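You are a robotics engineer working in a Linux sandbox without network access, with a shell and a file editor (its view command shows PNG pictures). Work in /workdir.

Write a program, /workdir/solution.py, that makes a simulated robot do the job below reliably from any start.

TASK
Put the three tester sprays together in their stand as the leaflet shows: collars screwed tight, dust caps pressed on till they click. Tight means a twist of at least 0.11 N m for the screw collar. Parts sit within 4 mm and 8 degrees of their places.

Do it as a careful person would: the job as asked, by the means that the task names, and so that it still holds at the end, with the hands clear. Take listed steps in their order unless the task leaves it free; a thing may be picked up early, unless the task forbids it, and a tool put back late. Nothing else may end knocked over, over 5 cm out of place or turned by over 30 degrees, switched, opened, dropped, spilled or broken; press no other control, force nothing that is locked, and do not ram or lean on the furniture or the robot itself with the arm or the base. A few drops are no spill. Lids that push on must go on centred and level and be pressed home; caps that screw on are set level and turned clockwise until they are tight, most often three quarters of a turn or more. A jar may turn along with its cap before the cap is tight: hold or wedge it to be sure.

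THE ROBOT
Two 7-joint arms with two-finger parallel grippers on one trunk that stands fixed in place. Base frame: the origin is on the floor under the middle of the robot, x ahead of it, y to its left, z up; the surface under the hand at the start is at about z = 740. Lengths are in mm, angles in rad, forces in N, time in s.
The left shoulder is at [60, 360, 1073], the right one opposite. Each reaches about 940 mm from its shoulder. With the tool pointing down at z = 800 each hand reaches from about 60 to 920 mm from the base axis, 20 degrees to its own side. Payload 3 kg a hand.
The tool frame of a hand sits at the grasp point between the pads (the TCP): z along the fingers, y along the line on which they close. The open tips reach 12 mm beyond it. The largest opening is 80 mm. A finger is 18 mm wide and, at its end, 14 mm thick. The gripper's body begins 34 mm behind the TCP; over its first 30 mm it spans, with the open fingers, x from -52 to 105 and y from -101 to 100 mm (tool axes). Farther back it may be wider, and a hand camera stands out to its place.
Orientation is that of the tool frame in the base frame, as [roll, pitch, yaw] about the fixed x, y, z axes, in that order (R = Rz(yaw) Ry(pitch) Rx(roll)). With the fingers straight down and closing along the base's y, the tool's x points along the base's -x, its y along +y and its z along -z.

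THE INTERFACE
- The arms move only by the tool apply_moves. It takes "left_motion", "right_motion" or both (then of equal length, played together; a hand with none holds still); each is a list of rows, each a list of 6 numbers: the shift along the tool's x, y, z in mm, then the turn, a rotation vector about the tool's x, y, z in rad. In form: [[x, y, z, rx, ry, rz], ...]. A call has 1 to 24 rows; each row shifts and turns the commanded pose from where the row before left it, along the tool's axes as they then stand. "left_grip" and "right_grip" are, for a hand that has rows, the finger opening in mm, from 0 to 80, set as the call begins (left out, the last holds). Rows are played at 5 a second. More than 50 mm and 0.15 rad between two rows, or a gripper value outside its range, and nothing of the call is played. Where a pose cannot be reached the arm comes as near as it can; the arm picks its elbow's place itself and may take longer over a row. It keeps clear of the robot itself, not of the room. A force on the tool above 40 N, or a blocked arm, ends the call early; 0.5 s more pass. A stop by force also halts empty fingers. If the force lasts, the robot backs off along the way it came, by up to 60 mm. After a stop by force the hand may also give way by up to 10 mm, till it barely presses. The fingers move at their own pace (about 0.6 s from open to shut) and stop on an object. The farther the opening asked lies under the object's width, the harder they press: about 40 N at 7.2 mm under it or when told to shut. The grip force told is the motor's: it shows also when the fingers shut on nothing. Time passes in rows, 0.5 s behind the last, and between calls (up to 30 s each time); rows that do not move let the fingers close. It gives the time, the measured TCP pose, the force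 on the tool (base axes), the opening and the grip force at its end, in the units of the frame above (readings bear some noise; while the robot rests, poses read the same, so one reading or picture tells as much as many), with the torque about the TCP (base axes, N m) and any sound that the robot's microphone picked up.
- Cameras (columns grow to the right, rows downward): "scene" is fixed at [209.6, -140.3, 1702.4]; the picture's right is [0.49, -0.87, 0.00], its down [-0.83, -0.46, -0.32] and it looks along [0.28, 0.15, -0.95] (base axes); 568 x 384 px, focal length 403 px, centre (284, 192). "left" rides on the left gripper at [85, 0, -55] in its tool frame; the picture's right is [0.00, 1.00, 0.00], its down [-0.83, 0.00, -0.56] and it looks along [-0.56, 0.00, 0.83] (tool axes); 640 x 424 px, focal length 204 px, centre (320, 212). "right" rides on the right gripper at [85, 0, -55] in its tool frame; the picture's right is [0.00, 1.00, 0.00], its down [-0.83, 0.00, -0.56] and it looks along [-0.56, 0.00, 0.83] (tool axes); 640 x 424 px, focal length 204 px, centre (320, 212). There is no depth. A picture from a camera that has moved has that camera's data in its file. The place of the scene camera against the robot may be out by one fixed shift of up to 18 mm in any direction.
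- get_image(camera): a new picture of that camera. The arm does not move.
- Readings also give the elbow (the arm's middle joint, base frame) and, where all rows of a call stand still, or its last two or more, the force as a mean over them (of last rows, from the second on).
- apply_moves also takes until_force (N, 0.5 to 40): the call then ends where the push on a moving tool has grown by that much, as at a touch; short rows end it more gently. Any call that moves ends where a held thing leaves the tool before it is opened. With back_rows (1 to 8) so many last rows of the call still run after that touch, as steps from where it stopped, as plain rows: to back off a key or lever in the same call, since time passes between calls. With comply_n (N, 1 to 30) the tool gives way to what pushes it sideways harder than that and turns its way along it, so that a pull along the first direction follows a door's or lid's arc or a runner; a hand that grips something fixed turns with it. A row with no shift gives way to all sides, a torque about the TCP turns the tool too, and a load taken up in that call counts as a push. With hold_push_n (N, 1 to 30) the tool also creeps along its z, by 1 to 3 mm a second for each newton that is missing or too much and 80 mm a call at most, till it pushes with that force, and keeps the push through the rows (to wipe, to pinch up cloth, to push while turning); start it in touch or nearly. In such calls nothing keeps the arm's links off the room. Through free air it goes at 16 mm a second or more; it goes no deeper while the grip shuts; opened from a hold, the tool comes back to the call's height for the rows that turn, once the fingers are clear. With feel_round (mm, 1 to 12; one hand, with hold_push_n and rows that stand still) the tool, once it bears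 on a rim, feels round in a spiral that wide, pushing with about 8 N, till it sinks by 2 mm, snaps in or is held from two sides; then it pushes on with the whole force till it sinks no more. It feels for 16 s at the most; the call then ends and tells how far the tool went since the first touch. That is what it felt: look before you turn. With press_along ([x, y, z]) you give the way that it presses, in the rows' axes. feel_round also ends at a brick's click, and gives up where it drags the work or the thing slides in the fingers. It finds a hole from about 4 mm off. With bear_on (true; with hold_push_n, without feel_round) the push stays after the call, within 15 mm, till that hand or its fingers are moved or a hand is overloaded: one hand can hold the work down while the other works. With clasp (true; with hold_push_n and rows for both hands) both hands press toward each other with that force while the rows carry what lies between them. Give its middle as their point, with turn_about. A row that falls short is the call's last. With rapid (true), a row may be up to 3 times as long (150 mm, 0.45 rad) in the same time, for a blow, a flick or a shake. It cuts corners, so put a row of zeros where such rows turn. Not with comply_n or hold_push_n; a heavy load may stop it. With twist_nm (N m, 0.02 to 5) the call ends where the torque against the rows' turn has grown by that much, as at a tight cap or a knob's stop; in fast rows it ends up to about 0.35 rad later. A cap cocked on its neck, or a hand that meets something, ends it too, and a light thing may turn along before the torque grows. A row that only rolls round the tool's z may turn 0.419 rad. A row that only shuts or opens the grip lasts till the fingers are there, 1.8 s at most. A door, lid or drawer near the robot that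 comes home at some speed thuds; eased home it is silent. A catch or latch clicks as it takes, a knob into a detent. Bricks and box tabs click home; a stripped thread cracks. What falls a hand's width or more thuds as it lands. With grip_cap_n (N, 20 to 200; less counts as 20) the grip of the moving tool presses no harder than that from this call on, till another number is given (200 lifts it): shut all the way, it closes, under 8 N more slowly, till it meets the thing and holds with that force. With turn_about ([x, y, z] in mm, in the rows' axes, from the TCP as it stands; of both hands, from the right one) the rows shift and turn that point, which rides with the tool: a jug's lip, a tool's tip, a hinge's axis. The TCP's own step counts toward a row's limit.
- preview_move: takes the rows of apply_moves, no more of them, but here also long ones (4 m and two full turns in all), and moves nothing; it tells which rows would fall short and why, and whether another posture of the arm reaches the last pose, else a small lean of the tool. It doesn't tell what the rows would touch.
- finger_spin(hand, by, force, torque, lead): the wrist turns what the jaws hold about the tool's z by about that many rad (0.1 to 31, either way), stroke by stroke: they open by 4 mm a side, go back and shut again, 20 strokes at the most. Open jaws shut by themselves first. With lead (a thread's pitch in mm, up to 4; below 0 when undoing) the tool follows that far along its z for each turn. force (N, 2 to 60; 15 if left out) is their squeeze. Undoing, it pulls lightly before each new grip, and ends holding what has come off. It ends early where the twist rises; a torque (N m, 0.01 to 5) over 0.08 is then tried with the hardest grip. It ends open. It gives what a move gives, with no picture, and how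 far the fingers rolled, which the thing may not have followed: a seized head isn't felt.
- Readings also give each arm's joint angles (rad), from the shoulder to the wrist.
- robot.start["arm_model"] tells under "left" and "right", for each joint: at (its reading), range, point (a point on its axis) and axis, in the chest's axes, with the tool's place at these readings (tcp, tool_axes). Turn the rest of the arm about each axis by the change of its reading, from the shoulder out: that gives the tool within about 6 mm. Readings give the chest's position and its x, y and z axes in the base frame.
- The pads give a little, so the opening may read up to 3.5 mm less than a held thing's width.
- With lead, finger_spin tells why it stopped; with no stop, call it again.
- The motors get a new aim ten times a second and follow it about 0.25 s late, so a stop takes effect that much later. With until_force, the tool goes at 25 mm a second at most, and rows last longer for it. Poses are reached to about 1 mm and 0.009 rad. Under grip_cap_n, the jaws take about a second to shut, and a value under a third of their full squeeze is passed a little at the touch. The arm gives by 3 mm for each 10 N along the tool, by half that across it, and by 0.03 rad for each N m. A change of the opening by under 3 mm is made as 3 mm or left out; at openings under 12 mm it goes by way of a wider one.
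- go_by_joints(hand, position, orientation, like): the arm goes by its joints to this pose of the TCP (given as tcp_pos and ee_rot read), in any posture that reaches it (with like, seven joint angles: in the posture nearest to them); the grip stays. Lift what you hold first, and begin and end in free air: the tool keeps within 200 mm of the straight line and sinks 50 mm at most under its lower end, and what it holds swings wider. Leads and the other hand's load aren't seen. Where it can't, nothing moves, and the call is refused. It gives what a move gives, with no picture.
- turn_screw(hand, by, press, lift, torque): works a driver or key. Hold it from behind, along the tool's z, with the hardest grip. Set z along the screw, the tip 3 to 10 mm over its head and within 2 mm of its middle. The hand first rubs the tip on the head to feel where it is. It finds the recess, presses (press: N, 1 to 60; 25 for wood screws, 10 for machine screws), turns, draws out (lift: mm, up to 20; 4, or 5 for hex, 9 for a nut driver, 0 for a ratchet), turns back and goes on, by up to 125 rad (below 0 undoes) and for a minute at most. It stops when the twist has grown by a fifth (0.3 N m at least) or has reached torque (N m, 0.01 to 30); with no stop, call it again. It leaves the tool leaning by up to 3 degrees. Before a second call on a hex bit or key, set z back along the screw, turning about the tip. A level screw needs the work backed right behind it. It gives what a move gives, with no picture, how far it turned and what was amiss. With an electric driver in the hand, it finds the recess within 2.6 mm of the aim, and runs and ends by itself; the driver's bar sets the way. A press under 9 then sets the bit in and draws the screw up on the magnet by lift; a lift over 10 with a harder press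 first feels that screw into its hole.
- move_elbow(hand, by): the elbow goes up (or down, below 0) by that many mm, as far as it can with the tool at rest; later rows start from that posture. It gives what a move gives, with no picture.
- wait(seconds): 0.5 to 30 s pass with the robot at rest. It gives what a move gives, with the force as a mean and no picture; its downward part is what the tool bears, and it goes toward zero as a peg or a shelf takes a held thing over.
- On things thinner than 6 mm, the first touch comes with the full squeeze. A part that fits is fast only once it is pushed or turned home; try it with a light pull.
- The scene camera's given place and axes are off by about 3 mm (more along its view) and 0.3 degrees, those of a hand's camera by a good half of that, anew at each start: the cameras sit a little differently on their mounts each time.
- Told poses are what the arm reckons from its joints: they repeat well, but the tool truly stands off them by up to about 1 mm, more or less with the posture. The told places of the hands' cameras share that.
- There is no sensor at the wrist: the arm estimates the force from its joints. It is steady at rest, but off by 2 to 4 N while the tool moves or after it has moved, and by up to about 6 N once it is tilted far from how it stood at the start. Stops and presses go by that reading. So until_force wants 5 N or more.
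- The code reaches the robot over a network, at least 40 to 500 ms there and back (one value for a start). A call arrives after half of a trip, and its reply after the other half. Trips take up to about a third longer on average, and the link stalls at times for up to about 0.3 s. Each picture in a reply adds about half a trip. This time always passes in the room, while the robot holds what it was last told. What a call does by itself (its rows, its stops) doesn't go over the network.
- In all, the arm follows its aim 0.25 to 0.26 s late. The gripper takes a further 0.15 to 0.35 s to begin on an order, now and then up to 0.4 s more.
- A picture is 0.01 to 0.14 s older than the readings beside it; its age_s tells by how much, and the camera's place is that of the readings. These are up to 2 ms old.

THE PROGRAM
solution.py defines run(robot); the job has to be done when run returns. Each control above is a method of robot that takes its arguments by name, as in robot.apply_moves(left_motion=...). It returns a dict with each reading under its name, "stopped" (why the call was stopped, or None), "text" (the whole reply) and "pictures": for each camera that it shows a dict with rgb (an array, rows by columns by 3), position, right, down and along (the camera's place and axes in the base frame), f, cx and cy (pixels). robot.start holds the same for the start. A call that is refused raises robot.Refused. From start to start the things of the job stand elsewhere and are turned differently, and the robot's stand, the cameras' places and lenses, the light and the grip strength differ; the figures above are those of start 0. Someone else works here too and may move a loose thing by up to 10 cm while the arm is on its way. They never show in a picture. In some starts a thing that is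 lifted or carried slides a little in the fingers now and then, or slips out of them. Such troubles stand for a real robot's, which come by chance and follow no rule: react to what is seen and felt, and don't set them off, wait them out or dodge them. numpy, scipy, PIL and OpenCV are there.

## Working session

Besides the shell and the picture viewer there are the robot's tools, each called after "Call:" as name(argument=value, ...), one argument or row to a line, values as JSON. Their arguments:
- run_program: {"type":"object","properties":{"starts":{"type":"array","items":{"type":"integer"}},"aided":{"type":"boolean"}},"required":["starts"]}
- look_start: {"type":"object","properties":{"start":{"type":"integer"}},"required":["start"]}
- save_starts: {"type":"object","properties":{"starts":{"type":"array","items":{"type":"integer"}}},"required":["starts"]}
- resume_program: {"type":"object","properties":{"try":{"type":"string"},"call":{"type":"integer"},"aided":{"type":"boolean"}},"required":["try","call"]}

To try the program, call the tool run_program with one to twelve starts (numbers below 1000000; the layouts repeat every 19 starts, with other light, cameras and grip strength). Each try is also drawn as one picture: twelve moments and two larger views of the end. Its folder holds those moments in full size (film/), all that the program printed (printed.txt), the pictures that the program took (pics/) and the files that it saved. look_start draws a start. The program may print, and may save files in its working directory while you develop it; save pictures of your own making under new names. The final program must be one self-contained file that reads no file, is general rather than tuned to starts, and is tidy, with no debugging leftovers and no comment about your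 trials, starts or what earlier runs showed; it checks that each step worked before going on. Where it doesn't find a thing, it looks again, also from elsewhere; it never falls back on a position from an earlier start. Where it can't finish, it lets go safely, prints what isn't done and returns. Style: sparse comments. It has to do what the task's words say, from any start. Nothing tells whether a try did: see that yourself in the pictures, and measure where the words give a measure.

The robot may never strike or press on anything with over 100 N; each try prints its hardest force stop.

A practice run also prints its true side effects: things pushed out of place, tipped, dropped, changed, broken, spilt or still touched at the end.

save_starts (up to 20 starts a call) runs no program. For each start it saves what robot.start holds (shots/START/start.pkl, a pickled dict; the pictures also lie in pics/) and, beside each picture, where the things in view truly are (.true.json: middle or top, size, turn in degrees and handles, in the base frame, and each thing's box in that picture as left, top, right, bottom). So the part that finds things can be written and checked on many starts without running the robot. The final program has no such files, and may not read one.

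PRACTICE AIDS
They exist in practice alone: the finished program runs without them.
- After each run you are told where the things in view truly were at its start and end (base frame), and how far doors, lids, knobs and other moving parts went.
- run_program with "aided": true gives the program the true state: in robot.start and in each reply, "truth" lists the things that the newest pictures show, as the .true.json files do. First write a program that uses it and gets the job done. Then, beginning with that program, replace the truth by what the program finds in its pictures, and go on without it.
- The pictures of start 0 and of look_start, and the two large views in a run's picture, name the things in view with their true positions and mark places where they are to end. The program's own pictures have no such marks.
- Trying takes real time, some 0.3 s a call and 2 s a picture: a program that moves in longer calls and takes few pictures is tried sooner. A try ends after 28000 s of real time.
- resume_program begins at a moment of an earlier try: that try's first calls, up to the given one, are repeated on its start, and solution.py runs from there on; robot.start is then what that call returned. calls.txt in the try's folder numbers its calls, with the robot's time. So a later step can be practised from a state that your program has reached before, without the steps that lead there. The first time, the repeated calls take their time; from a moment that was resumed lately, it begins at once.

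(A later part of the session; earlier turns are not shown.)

```bash
cd /workdir && ls && wc -l src/*.py && cat lg.sh && cat build.sh
```

```text
ba.py
bad.pkl
bak
base_explore.py
build.sh
cal.py
cases.pkl
cs.py
data.py
det.py
drops.py
ed.py
ev1.pkl
ev1.py
ex2.py
exp.py
exp_drag.py
exp_drop.py
exp_fake.py
exp_head.py
exp_inj.py
exp_pinch.py
exp_stop.py
lay.py
layouts.txt
lg.sh
lib.py
log.txt
mk_worlds.py
mont.py
mounts.pkl
moved.py
mv2.py
nat.py
o1
o2
ortho.py
ov.py
ov2.py
padmounts.pkl
pecks.py
pics
pk.py
pl.py
pl10.py
pl11.py
pl12.py
pl2.py
pl3.py
pl4.py
pl5.py
pl6.py
pl7.py
pl8.py
pl9.py
r2.py
r3.py
r4.py
res.py
res.sh
runs
rv.py
shots
show.py
sim.py
sim2.py
sim3.py
sim4.py
slides.py
solution.py
src
st.py
start0
sv.py
t1.py
t10.py
t11.py
t12.py
t2.py
t20.py
t3.py
t4.py
t5.py
t6.py
t7.py
t8.py
t9.py
top.py
tv.py
v
worlds.pkl
   175 src/a_geometry.py
   235 src/b_vision.py
   201 src/c_search.py
   211 src/d_arm.py
   427 src/e_plan.py
   657 src/f_job.py
   128 src/z_dev.py
  2034 total
#!/bin/sh
# lg.sh run start from to : log lines by call number
awk -v a=$3 -v b=$4 '/^#/{n=substr($1,2)+0; if(n>=a&&n<=b)print}' runs/$1_start$2/log.txt | sed -e "s/'until_force'/uf/; s/stopped in row/row/; s/(left hand)//; s/(right hand)//; s/the torque grew by the amount asked.*/TWIST/; s/ tilt 0$//" | cut -c1-${5:-175}
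#!/bin/sh
cd /workdir; cat src/[a-y]_*.py > lib.py
if [ "$1" = final ]; then cp lib.py solution.py; else cat lib.py src/z_dev.py > solution.py; fi
```

```bash
cd /workdir && cat src/f_job.py
```

```text
# ---------------------------------------------------------------- the job

HIGH = TABLE + 305
PITCH = 3.0 / (2 * math.pi)
WIND = 0.25
REPEATS = 4
WANTED = {**dict.fromkeys(COLOURS, 1), 'pump holder': 1, 'stand': 1, 'sign': 1, 'leaflet': 2, 'cap': 3, 'collar': 3,
          'pump': 3}
# Two rounds of places to look from, for the left hand: x, y, yaw.
LOOKOUTS = (((400, 170, 0), (660, 170, 0), (560, 0, -1.05)), ((640, 300, -0.9), (720, 60, 0), (480, 20, 0.7)))
SUPPORTS = {'pump': COLOURS, 'collar': COLOURS, 'cap': ('collar',)}


class Job:
    def __init__(self, robot):
        self.arms = [Arm(robot, 'right'), Arm(robot, 'left')]
        self.scene = Scene(self.arms)
        self.errand, self.blocked, self.retries = None, None, 0
        self.doubted, self.silent = set(), set()
        # Things that may have fallen, each with the pictures that show it since.
        self.astray = {}

    # -- getting about

    def held(self):
        return [t for arm in self.arms if arm.grasp for t in (arm.grasp.thing, *self.scene.riders(arm.grasp.thing))]

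    def standing(self, but=None):
        held = self.held()
        return [thing for thing in self.scene.things if thing not in held and thing is not but]

    def route(self, arm, goal, grip=None):
        """Goes up, across at the lowest height that is clear, and down."""
        cloud = self.scene.cloud(self.held())
        cloud = cloud[cloud[:, 2] > TABLE + 30]
        start, opening = arm.aim, max(arm.opening, grip or 0)
        if len(start.at_height(0).steps_to(goal.at_height(0), 14, 0.1)) < 2:
            return arm.move(goal, stride=25, rest=2, grip=grip)

        def clear(pose):
            load = arm.grasp and arm.grasp.load_at(pose.pos, pose.axes)
            return gaps(arm, pose, opening, cloud).min() > 14 and \
                (not load or load.pos[2] > TABLE + 45 and load_gap(load.copy(load.pos - 10 * UP), cloud) > 9)

        lowest = max(min(start.pos[2], goal.pos[2]), TABLE + 90) if self.scene.things else HIGH
        for height in np.arange(lowest, max(lowest, HIGH + 30) + 1, 12):
            over = arm.crossing(*(pose.at_height(max(height, pose.pos[2])) for pose in (start, goal)))
            if all(clear(pose) for pose in trace(over, 20, 0.2)):
                break
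        if grip and gaps(arm, start, opening, cloud).min() < 8:
            arm.move(over[0])
        arm.move(*over, goal, rest=2, grip=grip)

    def park(self, arm):
        if not arm.parked:
            self.route(arm, Pose((330, arm.sign * 580, 1080), arm.sign * 0.5))
            arm.parked = True

    def travel(self, arm, goal, grip=None):
        for other in self.arms:
            if other is not arm:
                self.park(other)
        arm.parked = False
        self.route(arm, goal, grip)

    def look_from(self, arm, pose, grip=None):
        self.travel(arm, pose, grip)
        return arm.look()

    def hover(self, arm, pose):
        """The pose raised by up to 45 mm, as far as the arm reaches."""
        raised = [pose.shifted(more * UP) for more in (45, 30, 15)]
        return next((high for high in raised if arm.reaches(high, 15)), raised[-1])

    def vantage(self, arm, pose):
        """A pose over the given one that is headed across it, as one heading leaves distances along it unsure."""
        cloud = self.scene.cloud(self.held())
        side = (1 if pose.yaw < arm.bearing(pose.pos) + 0.4 else -1) * (-1) ** self.retries
        swings = side * np.array([1.4, -1.4, 0.9, -0.9])
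        for swing, more in itertools.product(swings, range(15 + 10 * self.retries, 140, 30)):
            turned = Pose(pose.pos + more * UP, pose.yaw + swing, pose.pitch * bool(arm.grasp))
            if arm.reaches(turned, 15) and gaps(arm, turned, 80, cloud).min() > 14 and arm.swings(turned, pose):
                return turned
        return self.hover(arm, pose)

    # -- looking

    def look_around(self, lookouts):
        views = []
        for arm in sorted(self.arms, key=lambda arm: arm.parked):
            taken = [self.look_from(arm, Pose((x, arm.sign * y, HIGH), arm.sign * yaw), None if arm.grasp else 80)
                     for x, y, yaw in lookouts]
            if not arm.mount.any() and not arm.grasp:
                mount = calibrate(taken)
                arm.mount = arm.mount if mount is None else mount
                for view in taken:
                    view.remount(arm.mount)
            views += taken
        return views

    def survey(self):
        """Finds everything; looks again from other places for what doesn't show."""
        views = []
        for lookouts in LOOKOUTS:
            views += self.look_around(lookouts)
            missing = self.take_stock(views)
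            if not missing:
                break
        self.scene.clutter = find_clutter(views, self.standing())
        # A thing that merely doesn't show now is looked for again when its turn comes.
        for kind in missing:
            things = self.scene.all(kind)
            if len(things) < WANTED[kind] or any(self.astray.get(thing) == [] for thing in things):
                raise Trouble(f'a {kind} was not found')

    def take_stock(self, views):
        missing = []
        for kind, count in WANTED.items():
            lost = [thing for thing in self.standing() if thing.kind == kind and kind != 'leaflet'
                    and not thing.seated and not self.recognise(thing, views)]
            known = [thing for thing in self.standing() if thing not in lost and thing.base not in lost]
            new = count - len(self.scene.all(kind))
            if new and kind in PATTERNS:
                found = search(kind, new, views, known, ((650, 1100), (-300, 800)) if kind == 'leaflet' else BENCH)
                missing += [kind] * (new - len(found)) * (kind != 'leaflet')
                for thing in found:
                    self.add(thing)
                known += found
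            for thing in lost:
                if self.find_again(thing, views, known):
                    known.append(thing)
                else:
                    missing.append(kind)
        return missing

    def recognise(self, thing, views):
        """Finds a known thing where it was last, or else in a seat or hole that it may have fallen into."""
        scene = self.scene
        if thing.kind == 'pump' and thing.base:
            return True
        places = [thing] * (thing not in self.astray) + scene.open_seats(thing.kind)
        for place in places + scene.open_holes() * (thing.kind == 'pump'):
            seen = self.locate(thing, views, moves_of(place) + shifts(0.3 * UP), place)
            if seen:
                self.shift(thing, seen)
                thing.base = thing.base if place.seated else place.base
                scene.settle(thing)
                self.astray.pop(thing, None)
                return True
        return False

    def find_again(self, thing, views, known):
        """Searches the whole table for a thing that has been moved or has fallen."""
        if thing.kind not in BULKS:
            self.astray.pop(thing, None)
        found = thing.kind in PATTERNS and thing not in self.astray and search(thing.kind, 1, views, known)
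        seen = found[0] if found else thing.kind in BULKS and search_fallen(thing.kind, views, known)
        if seen:
            self.shift(thing, seen)
            self.doubted.discard(thing)
            if not found:
                self.astray[thing] = views
        return bool(seen)

    def examine(self, thing):
        """Sees from close by, and from two sides, how a thing has come to rest."""
        views = self.astray.pop(thing)
        middle, cloud = thing.world(BULKS[thing.kind][0] * UP), self.scene.cloud()
        arm = self.arms[int(middle[1] > 0)]
        for rise, back in itertools.product(range(80, 220, 15), (0, 50, 100, 150)):
            yaw = arm.bearing(middle) / 2
            over = Pose(middle + spin(yaw) @ [-back, 0, rise], yaw, back / 300)
            if arm.reaches(over, 15) and gaps(arm, over, 80, cloud).min() > 14:
                views = views + [self.look_from(arm, pose, 80) for pose in (self.vantage(arm, over), over)]
                seen = search_fallen(thing.kind, views, self.standing(but=thing), thing)
                if not seen:
                    raise Trouble(f'the {thing.kind} does not show from close by')
                self.shift(thing, seen)
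                return self.scene.settle(thing)

    def add(self, thing):
        scene = self.scene
        scene.things.append(thing)
        if thing.kind == 'pump holder':
            thing.axes = spin(wrap(thing.yaw + math.pi / 2, math.pi) - math.pi / 2)
            scene.things += scene.open_holes()
        if thing.kind == 'sign':
            thing.base = Thing('sign holder', thing.pos - 10 * UP, thing.yaw)
            scene.things.append(thing.base)
            scene.homes['sign holder'] = thing.base.copy()

    def shift(self, thing, to):
        """Notes that the thing, with all that rides on it, stands elsewhere."""
        if thing.kind in ('pump holder', 'sign'):
            to = to.copy(yaw=thing.yaw + wrap(to.yaw - thing.yaw, math.pi))
        if thing.kind == 'sign' and thing.base and not thing.seated:
            self.scene.relocate(thing.base, to.copy(to.pos - 10 * UP))
        self.scene.relocate(thing, to)

    def locate(self, thing, views, moves, place=None, latest=0.0):
        """The thing as the pictures show it near its known place, or near the one given; else None."""
        place = place or thing
        trial = place.copy()
        match = fit(trial, views, self.standing(but=thing), moves, limit=4)
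        least = 0.28 if thing.kind == 'stand' else 0.4
        if match.points < 20 or match.share < least or match.latest < latest or norm(trial.pos - place.pos) > 14:
            return None
        return trial if place.fallen else trial.copy([*trial.pos[:2], place.pos[2]], trial.yaw)

    def sight(self, thing, views, surely=False):
        """Refines where the thing stands. surely: it can't have gone, even if it doesn't show."""
        across = abs(views[0].hand.axes[:, 1] @ views[-1].hand.axes[:, 1]) < 0.7
        moves = moves_of(thing) + shifts((2 if across else 0.3) * UP)
        if not across and views[-1].hand.axes[2, 2] > -0.5:
            moves = sideways(views[-1])
        seen = self.locate(thing, views, moves, latest=0.3)
        if seen:
            self.shift(thing, seen)
        elif not surely:
            raise Trouble(f'the {thing.kind} is not where it was')

    def review(self, view):
        """Checks that the loose things near the hand still stand where they were seen."""
        things = self.standing()
        for thing in things:
            if not thing.base and thing not in self.doubted and norm(thing.pos - view.hand.pos) < 330:
                shown, share = view.presence(thing, things)
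                if shown > 40 and share < 0.15:
                    self.doubted.add(thing)
                    raise Trouble(f'the {thing.kind} seems to have moved')

    def check_stand(self):
        """Looks whether the caps and the sign still stand in their places."""
        arm = min(self.arms, key=lambda arm: arm.parked)
        front = self.scene.one('stand').pos + [-70, 0, 230]
        view = self.look_from(arm, Pose(front, arm.bearing(front) / 2), 80)
        for thing in self.scene.all('cap', 'sign'):
            shown, _ = view.presence(thing, self.standing())
            if shown > 40 and thing not in self.doubted and not self.locate(thing, [view], SLIDE):
                self.doubted.add(thing)
                thing.base = None
                raise Trouble(f'the {thing.kind} seems to have left its place')

    def check_grasp(self, arm, view):
        """Sees how the load sits in the fingers, in which it may have slid."""
        grasp, held, (x, y, z) = arm.grasp, view.load, view.hand.axes.T
        if not arm.holds():
            raise Trouble(f'the {held.kind} has left the hand')
        if held.kind == 'sign' or grasp.thing.fallen:
            return
        moves, trials = shifts(1.5 * z), []
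        if held.kind != 'pump':
            moves += shifts(0.5 * x) + turns((0.015 if PARTS[held.kind].symmetry else 0.003) * y)
        for slide in range(0, 21, 5):
            view.carry(held.copy(held.pos - slide * UP))
            match = fit(view.load, [view], [], moves, about=view.load.local(view.hand.pos))
            trials.append((match.merit * (1 if slide else 2.5), match, view.load))
        _, match, load = max(trials, key=lambda trial: trial[0])
        unsure = 8 if held.kind == 'pump' else 3.5 if PARTS[held.kind].symmetry else 0
        if match.points > 30 and match.share > 0.4 and norm(load.pos - held.pos) > unsure:
            arm.grasp = Grasp(grasp.thing, view.hand.pos, view.hand.axes, load)
            if abs(arm.grasp.pitch - grasp.pitch) < 0.06:
                arm.grasp.pitch = grasp.pitch
        view.carry(arm.grasp.load_at(view.hand.pos, view.hand.axes))

    # -- handling

    def grip(self, plan):
        arm, thing, part = plan.arm, plan.thing, PARTS[plan.thing.kind]
        line = plan.pick.axes[:, 1] @ thing.axes
        twist, clearance = heading(line), 55 if thing.fallen else part.height - part.grasp + 21
        hold = thing.local(plan.pick.pos)

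        def pose(rise):
            yaw = plan.pick.yaw + wrap(heading(thing.axes @ line) - plan.pick.yaw)
            return Pose([*thing.world(hold)[:2], plan.pick.pos[2] + rise], yaw, plan.pick.pitch)

        views = [self.look_from(arm, self.vantage(arm, pose(clearance)), open_width(thing, twist))]
        self.sight(thing, views)
        self.review(views[0])
        views.append(self.look_from(arm, pose(clearance)))
        self.sight(thing, views)
        arm.trim(pose(clearance), within=1.3)
        if arm.lower(arm.pos[2] - pose(0).pos[2], 8):
            raise Trouble(f'the hand touched something on its way down to the {thing.kind}')
        arm.set_grip(0)
        if not part.fills(arm.opening, twist):
            self.astray[thing] = []
            raise Trouble(f'the fingers missed the {thing.kind}')
        arm.grasp = Grasp(thing, arm.pos, arm.axes)
        arm.grasp.foot[1] = 0
        if part.symmetry == math.pi:
            arm.grasp.twist = wrap(round(arm.grasp.twist / (math.pi / 2)) * math.pi / 2)

    def pick(self, plan):
        arm, thing = plan.arm, plan.thing
        self.grip(plan)
        self.errand, thing.base, thing.fast = plan, None, False
        arm.move(arm.aim.shifted((120 if thing.kind == 'pump' and not thing.fallen else 30) * UP), stride=20)

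    def sight_goal(self, goal, views):
        """Where the load's foot is to go, by what it is to stand on."""
        if not goal.seated:
            return goal
        self.sight(self.scene.one('stand'), views)
        goal = self.scene.seat(goal.kind, goal.index)
        for under in self.scene.stack(goal.pos):
            if under.kind in SUPPORTS.get(goal.kind, ()):
< truncated lines 311-325 >
...       twist, stroke = yaw - goal.yaw, part.stroke if goal.seated else 20
        lead = goal.axes @ [0, -25, 0] * (thing.kind == 'sign')

        def pose(offset):
            return arm.grasp.pose_for(goal.pos + offset, yaw + wrap(goal.yaw + twist - yaw))

        snug = goal.seated and thing.kind in SUPPORTS
        views = [self.look_from(arm, (self.vantage if snug else self.hover)(arm, pose(lead + stroke * UP)))]
        self.check_grasp(arm, views[0])
        goal = self.sight_goal(goal, views)
        self.review(views[0])
        views.append(self.look_from(arm, pose(lead + stroke * UP)))
        self.check_grasp(arm, views[1])
        goal = self.sight_goal(goal, views)
        clicks = arm.clicks
        if snug and thing.kind == 'collar':
            pump = next(under for under in self.scene.stack(goal.pos) if under.kind == 'pump')
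            head = self.locate(pump, views, SLIDE + shifts(2 * UP)) or goal
            stroke = self.sink(arm, pose([*(head.pos - goal.pos)[:2], 0]), stroke, until=12)
        if goal.seated:
            self.sink(arm, pose(0), stroke)
        elif not arm.lower(stroke + 12, 6, gentle=24):
            raise Trouble(f'the {thing.kind} did not reach the table')
        self.scene.relocate(thing, goal.copy())
        if snug and thing.kind == 'collar':
            self.screw(arm)
        else:
            self.let_go(arm)
            thing.fast = arm.clicks > clicks
        if not thing.fast:
            view = arm.look()
            if not self.locate(thing, [view], sideways(view)):
                self.astray[thing] = []
                raise Trouble(f'the {thing.kind} is not where it was set down')
        self.scene.settle(thing)

    def sink(self, arm, seated, rise, until=None):
        """Lowers the load home, or until it is that far over it.

        Where it stops on a rim, lifts it and tries the likeliest other spot."""
        kind = arm.grasp.thing.kind
        foot, part = arm.grasp.foot, PARTS[kind]
        offsets = np.c_[spots(*[np.linspace(-5, 5, 41) * part.slack] * 2), np.zeros(41 ** 2)]
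        spread = (np.linalg.norm(offsets, axis=1) / part.slack) ** 2
        fresh = np.exp(-spread / 2) + 0.04 * np.exp(-spread / 12)
        belief, rim, drift = fresh, None, np.zeros(3)
        for _ in range(4 if kind in COLOURS else 40):
            best = offsets[cv2.GaussianBlur(belief.reshape(41, 41), (0, 0), 2.5).argmax()]
            arm.trim(seated.shifted(best - drift + rise * UP), foot, within=max(0.35, part.slack / 3))
            touched = arm.lower(rise - until, 6, gentle=12) if until else arm.lower(rise + 10, 6, gentle=19)
            at = arm.pos + arm.axes @ foot - seated.pos - seated.axes @ foot
            if not touched if until else touched and at[2] < part.play:
                return at[2]
            if not touched:
                break
            if rim is None or abs(at[2] - rim) > 3:
                belief, rim = fresh, at[2]
            belief = belief * (1 - 0.9 * np.exp(-(np.linalg.norm((offsets - at)[:, :2], axis=1) / part.slack) ** 4))
            drift = (drift + 0.5 * (at - best) * [1, 1, 0]).clip(-1.5, 1.5)
            rise = at[2] + 3 if at[2] < 60 else part.stroke
            arm.move(arm.aim.shifted((rise - at[2] + 0.5) * UP))
        if kind in COLOURS:
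            # The rim has swung it in the fingers by now.
            self.set_down(arm, self.scene.bare_pose(arm))
        raise Trouble(f'the {kind} did not reach its place')

    def set_down(self, arm, pose):
        """Lowers the load onto the table at about that pose, to be looked at afresh."""
        thing = arm.grasp.thing
        if norm((pose.pos - arm.aim.pos)[:2]) > 3:
            self.travel(arm, pose.shifted(30 * UP))
        arm.lower(arm.pos[2] - pose.pos[2] + 30, 6, gentle=45)
        self.scene.relocate(thing, arm.grasp.load_at(arm.pos, arm.axes))
        self.astray[thing] = []
        self.let_go(arm)

    def let_go(self, arm):
        grasp, thing = arm.grasp, arm.grasp.thing
        part, load = PARTS[thing.kind], grasp.load_at(arm.pos, arm.axes)
        if not thing.fallen:
            self.scene.relocate(thing, thing.copy([*load.pos[:2], thing.pos[2]], load.yaw))
        arm.grasp = None
        arm.set_grip(free_width(thing, grasp.twist))
        arm.move(arm.aim.shifted((part.height - part.grasp + 34) * UP), stride=20, rest=2)

    def screw(self, arm):
        """Turns the held collar clockwise, stroke by stroke, until it is tight, and lets go."""
        grasp, collar, start = arm.grasp, arm.grasp.thing, arm.pose
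        top = self.scene.seat('collar', 0).pos[2]
        turned = (top - collar.pos[2]) / PITCH
        axis = grasp.load_at(start.pos, start.axes).pos + (0.8 + PITCH * turned) * UP
        low, high = self.scene.free_turn(arm, start.shifted(-6 * UP), 44)

        def pose(angle, yaw):
            return grasp.pose_for(axis - PITCH * min(angle, 14) * UP, yaw)

        def stroke(angle):
            poses, done = [], 0
            while done < angle:
                done = min(angle, done + (0.14 if turned + done < 11.6 else 0.06))
                poses.append(pose(turned + done, arm.aim.yaw - done))
            return poses

        try:
            for _ in range(12):
                before = arm.aim.yaw
                stopped = arm.follow(stroke(before - low - WIND), twist_nm=0.3)
                turned += before - arm.aim.yaw
                arm.follow(stroke(WIND * bool(stopped)), rest=3)
                turned += WIND * bool(stopped)
                wound = arm.torque
                arm.set_grip(44)
                if wound - arm.torque > 0.17:
                    collar.fast = True
                    # The bottle has wedged in its pocket: turn it straight again.
                    arm.set_grip(0)
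                    return arm.move(Pose(arm.aim.pos + 0.5 * UP, arm.aim.yaw + 0.11), rest=1)
                if turned > 20:
                    break
                arm.roll(high)
                arm.trim(pose(turned, high), grasp.foot, within=0.8)
                arm.set_grip(0)
            raise Trouble('the collar does not get tight')
        finally:
            collar.pos[2] = top - min(PITCH * turned, 6)
            self.let_go(arm)

    def tighten(self, collar):
        plan = self.scene.plan(collar, collar)
        if not plan:
            raise Trouble('no way to reach a loose collar')
        self.grip(plan)
        self.screw(plan.arm)

    def press(self, cap):
        """Presses the cap on with the shut fingertips until it clicks."""
        arm = min(self.arms, key=lambda arm: norm(arm.pos - cap.pos))
        if norm(arm.pos - cap.pos) > 90:
            plan = self.scene.plan(cap, cap)
            if not plan:
                raise Trouble('no way to reach a loose cap')
            arm = plan.arm
            self.sight(cap, [self.look_from(arm, plan.pick.shifted(44 * UP), 40)])
        above, clicks = Pose(cap.pos + 52 * UP, arm.aim.yaw), arm.clicks
        arm.set_grip(0)
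        arm.move(above, stride=15, rest=1)
        for force in (18, 28):
            arm.lower(22, force, gentle=18)
            arm.move(above, stride=10)
            cap.fast = arm.clicks > clicks
            if cap.fast:
                return
        self.silent.add(cap)

    def carry(self, plan):
        self.pick(plan)
        self.place(plan)

    def drag(self, bottle):
        """Slides a fallen bottle out of a tight place; tells whether there was a way."""
        way = self.scene.plan_drag(bottle)
        if not way:
            return False
        arm, poses, goal = way
        before = bottle.pos
        self.travel(arm, poses[0].shifted(25 * UP), 45)
        if arm.lower(35, 6, gentle=20):
            arm.follow([pose.at_height(arm.aim.pos[2]) for pose in trace(poses, 6, 0.08)], hold_push_n=8)
            arm.resync()
            self.scene.relocate(bottle, goal)
        arm.move(arm.aim.shifted(50 * UP), stride=20, rest=2)
        self.astray[bottle] = []
        self.examine(bottle)
        if norm(bottle.pos - before) < 10:
            raise Trouble(f'the {bottle.kind} does not slide')
        return True

    def push_sign(self):
        push = self.scene.plan_push()
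        if not push:
            return False
        arm, start, end = push
        sign = self.scene.one('sign')
        views = [self.look_from(arm, start.shifted(70 * UP), 60)]
        self.sight(sign, views)
        if arm.lower(70, 8, gentle=20):
            raise Trouble('the hand touched something behind the sign')
        arm.follow(start.steps_to(end, 3, 0.04), until_force=10)
        arm.move(arm.aim.shifted(spin(end.yaw) @ [4, 0, 0]), rest=1)
        arm.move(arm.aim.shifted(70 * UP), stride=20, rest=2)
        pushed = end.pos - start.pos + spin(start.yaw) @ [6, 0, 0]
        self.shift(sign, sign.copy(sign.pos + pushed, sign.yaw + end.yaw - start.yaw))
        self.sight(sign, [arm.look()])
        return True

    # -- what comes next

    def free(self, thing):
        """Moves the thing to an easy place, or first the pump holder out of its way; tells whether it could."""
        scene = self.scene
        plan = scene.plan_aside(thing)
        if cost_of(plan) > 1.5 * EASY and 'pump holder' not in scene.homes:
            room = scene.plan_room(thing)
            if room:
                scene.homes['pump holder'], self.blocked = room.thing.copy(), thing
                plan = room
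        if plan:
            self.carry(plan)
        return bool(plan)

    def next_parts(self):
        """The parts that the leaflet calls for now, each with its seat."""
        scene = self.scene
        bottles = sorted(scene.loose(*COLOURS), key=lambda bottle: (bottle.fallen, -bottle.pos[0]))
        if bottles:
            return [(bottle, scene.seat(bottle.kind, COLOURS.index(bottle.kind))) for bottle in bottles[:1]]
        for kind in ('pump', 'collar', 'cap'):
            if scene.loose(kind):
                return [(thing, scene.open_seats(kind)[0]) for thing in scene.loose(kind)]
        return [(sign, scene.seat('sign', 0)) for sign in scene.loose('sign')]

    def step(self):
        """Does the next thing; tells whether there was any left."""
        scene = self.scene
        if self.held():
            self.place(self.errand)
            return True
        for thing in scene.all('collar', 'cap'):
            if thing.seated and not thing.fast and thing not in self.silent:
                (self.tighten if thing.kind == 'collar' else self.press)(thing)
                return True
        for thing in scene.all(*BULKS):
            if thing in self.astray:
                self.examine(thing)
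                return True
            if thing.fallen and (self.free(thing) or thing.kind in COLOURS and self.drag(thing)):
                return True
        if self.blocked:
            thing, self.blocked = self.blocked, None
            return self.free(thing) or True
        if 'pump holder' in scene.homes:
            plan = scene.plan(scene.one('pump holder'), scene.homes['pump holder'])
            if plan:
                self.carry(plan)
                del scene.homes['pump holder']
                return True
        if scene.loose(*COLOURS):
            awkward = filter(scene.awkward, scene.loose('collar', 'cap'))
            if any(self.free(thing) for thing in sorted(awkward, key=lambda thing: cost_of(scene.plan_aside(thing)))):
                return True
        parts = self.next_parts()
        if not parts:
            self.check_stand()
            return False
        plans = [scene.plan(thing, seat) for thing, seat in parts if PARTS[thing.kind].symmetry or not thing.fallen]
        plan = min(plans, key=cost_of, default=None)
        if cost_of(plan) > 1.5 * EASY:
            thing = plan.thing if plan else parts[0][0]
            if thing.kind == 'sign' and self.push_sign():
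                return True
            if thing.kind not in ('sign', 'pump') and not thing.fallen and self.free(thing):
                return True
        if not plan:
            raise Trouble(f'no way to take the {parts[0][0].kind} to its place')
        self.carry(plan)
        return True

    def withdraw(self, arm):
        """Takes the hand up and clear of whatever it was at."""
        if arm.parked:
            return
        arm.resync()
        arm.follow([])
        grasp = arm.grasp
        if grasp and not arm.holds():
            self.astray[grasp.thing] = []
            if arm.opening > 8:
                # The fingers have caught it by its neck.
                part, load = PARTS[grasp.thing.kind], grasp.load_at(arm.pos, arm.axes)
                grasp.foot -= (part.height - part.grasp) * load.axes[:, 2] @ arm.axes
                self.set_down(arm, self.scene.bare_pose(arm))
            arm.grasp = None
        if not arm.grasp:
            arm.set_grip(arm.opening + 12)
        arm.follow(arm.aim.steps_to(arm.aim.shifted(np.clip(HIGH - arm.pos[2], 0, 170) * UP), 20, 1), rest=2)
        arm.resync()

    def work(self):
        """Works through the steps, looking anew after each trouble, until the same one keeps coming."""
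        steps, troubles = iter(range(90)), collections.Counter()
        while max(troubles.values(), default=0) < REPEATS and sum(troubles.values()) < 5 * REPEATS:
            try:
                if troubles:
                    for arm in self.arms:
                        self.withdraw(arm)
                # A load held from the side would swing too wide on the way round the table.
                if not any(arm.grasp and abs(arm.grasp.pitch) > 0.3 for arm in self.arms):
                    self.survey()
                for _ in steps:
                    if not self.step():
                        break
                    self.retries = 0
                return
            except Trouble as trouble:
                print(f'Trouble: {trouble}.')
                troubles[str(trouble)] += 1
                self.retries += 1

    def undone(self):
        scene = self.scene
        counts = {kind: count - sum(t.seated and (t.fast or kind not in ('collar', 'cap')) for t in scene.all(kind))
                  for kind, count in WANTED.items() if kind in PARTS and kind != 'pump holder'}
        return [f'{count} x {kind}' for kind, count in counts.items() if count] + \
            ['the pump holder back in its place'] * ('pump holder' in scene.homes)

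    def retire(self, arm):
        if arm.grasp:
            self.set_down(arm, self.scene.bare_pose(arm))
        self.park(arm)

    def run(self):
        self.work()
        for arm in sorted(self.arms, key=lambda arm: arm.parked):
            for last_step in (self.withdraw, self.retire):
                try:
                    last_step(arm)
                except Trouble as trouble:
                    print(f'Trouble: {trouble}.')
        print('Not done: ' + ', '.join(self.undone()) if self.undone() else 'All parts are in place.')


def run(robot):
    Job(robot).run()
```

```bash
cd /workdir && sed -n 305,330p src/f_job.py; cat src/z_dev.py
```

```text
        if not goal.seated:
            return goal
        self.sight(self.scene.one('stand'), views)
        goal = self.scene.seat(goal.kind, goal.index)
        for under in self.scene.stack(goal.pos):
            if under.kind in SUPPORTS.get(goal.kind, ()):
                if len(views) > 1:
                    self.sight(under, views, surely=True)
                goal.pos[:2] = under.pos[:2]
        return goal

    def place(self, plan):
        """Brings the load to its goal and sets it down."""
        arm, thing, goal, part = plan.arm, plan.thing, plan.goal, PARTS[plan.thing.kind]
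        if thing.fallen and not goal.seated:
            return self.set_down(arm, plan.place)
        goal = self.scene.seat(thing.kind, goal.index) if goal.seated else goal
        yaw = self.scene.plan_place(arm, goal)
        if yaw is None:
            raise Trouble(f'there is no room to set the {thing.kind} down')
        twist, stroke = yaw - goal.yaw, part.stroke if goal.seated else 20
        lead = goal.axes @ [0, -25, 0] * (thing.kind == 'sign')

        def pose(offset):
            return arm.grasp.pose_for(goal.pos + offset, yaw + wrap(goal.yaw + twist - yaw))



# ======== DEV ========
import time as _time, pickle as _pickle, traceback as _tb
_LOG=open('log.txt','w'); _S={'n':0,'t':0.0,'truth':None,'job':None,'t0':_time.time()}
def log(*a):
    f=lambda x: str(np.round(x,1).tolist()).replace(',','') if isinstance(x,np.ndarray) else f'{x:.2f}' if isinstance(x,float) else str(x)
    _LOG.write(f"#{_S['n']} {_S['t']:.0f}s "+' '.join(map(f,a))+'\n'); _LOG.flush()
_KIND={'tester stand':'stand','mist pump':'pump','tester sign':'sign','screw collar':'collar','dust cap':'cap','pump holder':'pump holder'}
def _true(thing):
    best=None
    for t in _S['truth'] or []:
        k=_KIND.get(t['name']) or ('spray bottle' in t['name'] and t['name'].split()[0])
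        if k==thing.kind:
            mid=thing.world([0,0,(BULKS[k][1] if k in BULKS else t['size'][2])/2]); d=np.array(t['centre'])-mid
            if best is None or norm(d)<norm(best[0]): best=(d,t)
    if not best: return ''
    return f"TRUE{np.round(best[0],1).tolist()} dyaw {math.degrees(wrap(math.radians(best[1]['yaw'])-thing.yaw,math.pi)):.1f} tilt {best[1].get('tilt')}".replace(',','')
class _Robot:
    def __init__(s,r): s.r=r; s.start=r.start; s.Refused=r.Refused
    def __getattr__(s,name):
        def call(**k):
            r=getattr(s.r,name)(**k); _S['n']+=1; _S['t']=r.get('time',_S['t'])
            if name=='get_image': _S['truth']=r.get('truth')
            else:
                h='left' if 'left_motion' in k or k.get('hand')=='left' else 'right'
                o={a:b for a,b in k.items() if 'motion' not in a}
                ex=[l for l in r['text'].split('\n') if not l.startswith(('time','left','chest','right','truth','stops so'))]
                o={a.replace(h+'_',''):b for a,b in o.items()}; ex=[l.replace('the force on the tool changed by as much as was asked','TOUCH').split('; the commanded pose now lies')[0] for l in ex]
                if o or ex: log('   ',h[0],len(k.get(h+'_motion',[])),o,np.array(r[h+'_tcp_pos']),'yaw %.3f'%r[h+'_ee_rot'][2],'F',np.array(r[h+'_contact_force']),'Mz',r[h+'_moment'][2],'op',r[h+'_opening'],' | '.join(ex)[:230])
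            return r
        return call
_look=Arm.look
def look(self):
    v=_look(self); v.n=_S['n']; j=_S['job']
    _pickle.dump(dict(pic=dict(position=v.told_eye,right=v.told_axes[:,0],down=v.told_axes[:,1],along=v.told_axes[:,2],f=v.focal,cx=v.centre[0],cy=v.centre[1]),side=self.side,pos=self.pos,axes=self.axes,opening=self.opening,mount=self.mount,load=v.load and (v.load.kind,v.load.pos,v.load.axes),things=[(t.kind,t.pos,t.axes) for t in j.standing()],truth=_S['truth']),open(f'look{v.n:03d}.pkl','wb'))
    return v
Arm.look=look
_fit=fit
def fit(*a,**k):
    r=_fit(*a,**k); _S['fit']=r; return r
_locate=Job.locate
def locate(self,thing,views,*a,**k):
    r=_locate(self,thing,views,*a,**k); t=r or thing
    log('  locate',thing.kind,len(views),bool(r),'n',_S['fit'][0],'sh',_S['fit'][1],_S['fit'][2],'d',(t.pos-thing.pos)[:2],'%.1f'%math.degrees(wrap(t.yaw-thing.yaw)),'at',t.pos,_true(t)); return r
Job.locate=locate
_pres=View.presence
def presence(self,thing,others):
    r=_pres(self,thing,others)
    if r[0]>30 and r[1]<0.55: log('  presence',thing.kind,thing.pos,r[0],float(r[1]))
    return r
View.presence=presence
_cg=Job.check_grasp
def check_grasp(self,arm,view):
    g=arm.grasp; before=_true(view.load); ld=view.load; _cg(self,arm,view); s=arm.grasp
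    log('  inhand',g.thing.kind,'n','dfoot',s.foot-g.foot,'dpitch %.1f'%math.degrees(s.pitch-g.pitch),'before',before[:22],'after',_true(view.load))
Job.check_grasp=check_grasp
def _trace(name,desc=lambda *a:''):
    f=getattr(Job,name)
    def g(self,*a,**k):
        log(name.upper(),desc(*a),'real %.0f'%(_time.time()-_S['t0']))
        try: return f(self,*a,**k)
        except Trouble as t: log('TROUBLE in',name,t); raise
    setattr(Job,name,g)
_trim=Arm.trim
def trim(self,goal,foot=(0,0,0),within=0.5):
    _trim(self,goal,foot,within)
    if within<0.5: log('  trim',goal.pos[:2],'off',(self.pos+self.axes@foot-goal.pos-goal.axes@foot)[:2])
Arm.trim=trim
_sf=search_fallen
def search_fallen(kind,views,known,guess=None):
    t=_sf(kind,views,known,guess); log('  FALLEN',kind,len(views),*([t.pos,'tilt %.0f'%math.degrees(math.acos(np.clip(t.axes[2,2],-1,1))),_true(t)] if t else ['NONE'])); return t
_trace('examine',lambda t:t.kind); _trace('drag',lambda t:t.kind); _trace('set_down'); _trace('survey'); _trace('tighten'); _trace('withdraw'); _trace('place',lambda p:p.thing.kind); _trace('screw'); _trace('sink'); _trace('press'); _trace('push_sign')
_trace('pick',lambda p:f"{p.thing.kind} {p.arm.side} cost {p.cost:.0f} at {p.thing.pos.round()} yaw {math.degrees(p.pick.yaw):.0f} pitch {math.degrees(p.pick.pitch):.0f} to {p.goal.pos.round()} {'seat' if p.goal.seated else 'spot'}")
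REPEATS=3
def _dump(j):
    T=j.scene.things; ix=lambda t: None if t is None else T.index(t)
    th=lambda t: None if t is None else (t.kind,t.pos.tolist(),t.axes.tolist(),ix(t.base),t.index,bool(t.fast),len(t.solids))
    return dict(things=[th(t) for t in T],clutter=j.scene.clutter.astype(np.int16).tolist(),homes={k:th(t) for k,t in j.scene.homes.items()},goal=th(j.errand and j.errand.goal),blocked=ix(j.blocked),
        arms=[dict(mount=a.mount.tolist(),parked=a.parked,tfc=[x.tolist() for x in a.tool_from_camera],aim=(a.aim.pos.tolist(),a.aim.yaw,a.aim.pitch),shoulder=a.shoulder.tolist(),rr=[float(x) for x in a.roll_range],
        grasp=a.grasp and (ix(a.grasp.thing),a.grasp.foot.tolist(),a.grasp.pitch,a.grasp.twist)) for a in j.arms],n=_S['n'])
def _restore(robot,d):
    def init(a,robot,side):
        e=d['arms'][side=='left']; a.robot,a.side,a.sign=robot,side,1 if side=='left' else -1
        a.shoulder,a.roll_range,a.mount,a.parked,a.clicks,a.grasp=np.array(e['shoulder']),e['rr'],np.array(e['mount']),e['parked'],0,None
        a.tool_from_camera=[np.array(x) for x in e['tfc']]; a.read(robot.start if side+'_tcp_pos' in robot.start else robot.wait(seconds=0.5)); a.aim=Pose(*e['aim']); a.aim_axes=a.aim.axes
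    Arm.__init__=init; j=Job(robot); T=j.scene.things
    def mk(e):
        t=Thing(e[0],e[1],axes=np.array(e[2])); t.index,t.fast=e[4],e[5]; t.solids=t.solids[:e[6]]; return t
    T+=[mk(e) for e in d['things']]
    for t,e in zip(T,d['things']): t.base=None if e[3] is None else T[e[3]]
    j.scene.clutter=np.array(d['clutter'],float).reshape(-1,3); j.scene.homes={k:mk(e) for k,e in d['homes'].items()}; j.blocked=None if d['blocked'] is None else T[d['blocked']]
    if d['goal']: goal=mk(d['goal']); goal.base=None if d['goal'][3] is None else T[d['goal'][3]]
    for a,e in zip(j.arms,d['arms']):
        if e['grasp']: g=a.grasp=Grasp(T[e['grasp'][0]],a.pos,a.axes); g.foot,g.pitch,g.twist=np.array(e['grasp'][1]),*e['grasp'][2:]; j.errand=Plan(0,a,g.thing,goal,None,None)
    _S['n']=d['n']; return j
def _saving(name):
    f=getattr(Job,name)
    def g(self,*a,**k):
        open(f"state{_S['n']:03d}{name[0]}.json",'w').write(__import__('json').dumps(_dump(self),default=float)); return f(self,*a,**k)
    setattr(Job,name,g)
_saving('step'); _saving('withdraw')
RESUME=None
def run(robot):
    robot=_Robot(robot)
    job=_S['job']=_restore(robot,RESUME) if RESUME else Job(robot)
    if RESUME:
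        survey=job.survey
        def first():
            job.survey=survey
            if RESUME.get('trouble'): raise Trouble('resumed')
        job.survey=first
    try: job.run()
    except Exception: log(_tb.format_exc()); print(_tb.format_exc().splitlines()[-1][:200])
    log('END real %.0f'%(_time.time()-_S['t0']))
_RNG=np.random.default_rng(0)
def _arm_drop(arm,row):
    """the next moves open the hand at that row"""
    follow=arm.follow; left=[row]
    def f(poses,rest=0,grip=None,**o):
        if not arm.grasp: del arm.follow; return follow(poses,rest,grip,**o)
        if len(poses)+rest<=left[0]: left[0]-=len(poses)+rest+3; return follow(poses,rest,grip,**o)
        del arm.follow; k=max(left[0],0); poses=poses+poses[-1:]*rest
        if k>1: follow(poses[:k-1])
        log('DROP',arm.grasp.thing.kind,arm.pos)
        follow(poses[max(k-1,0):k+3],grip=arm.opening+10); arm.set_grip(0)
        return 'the held thing left the tool'
    arm.follow=f
```

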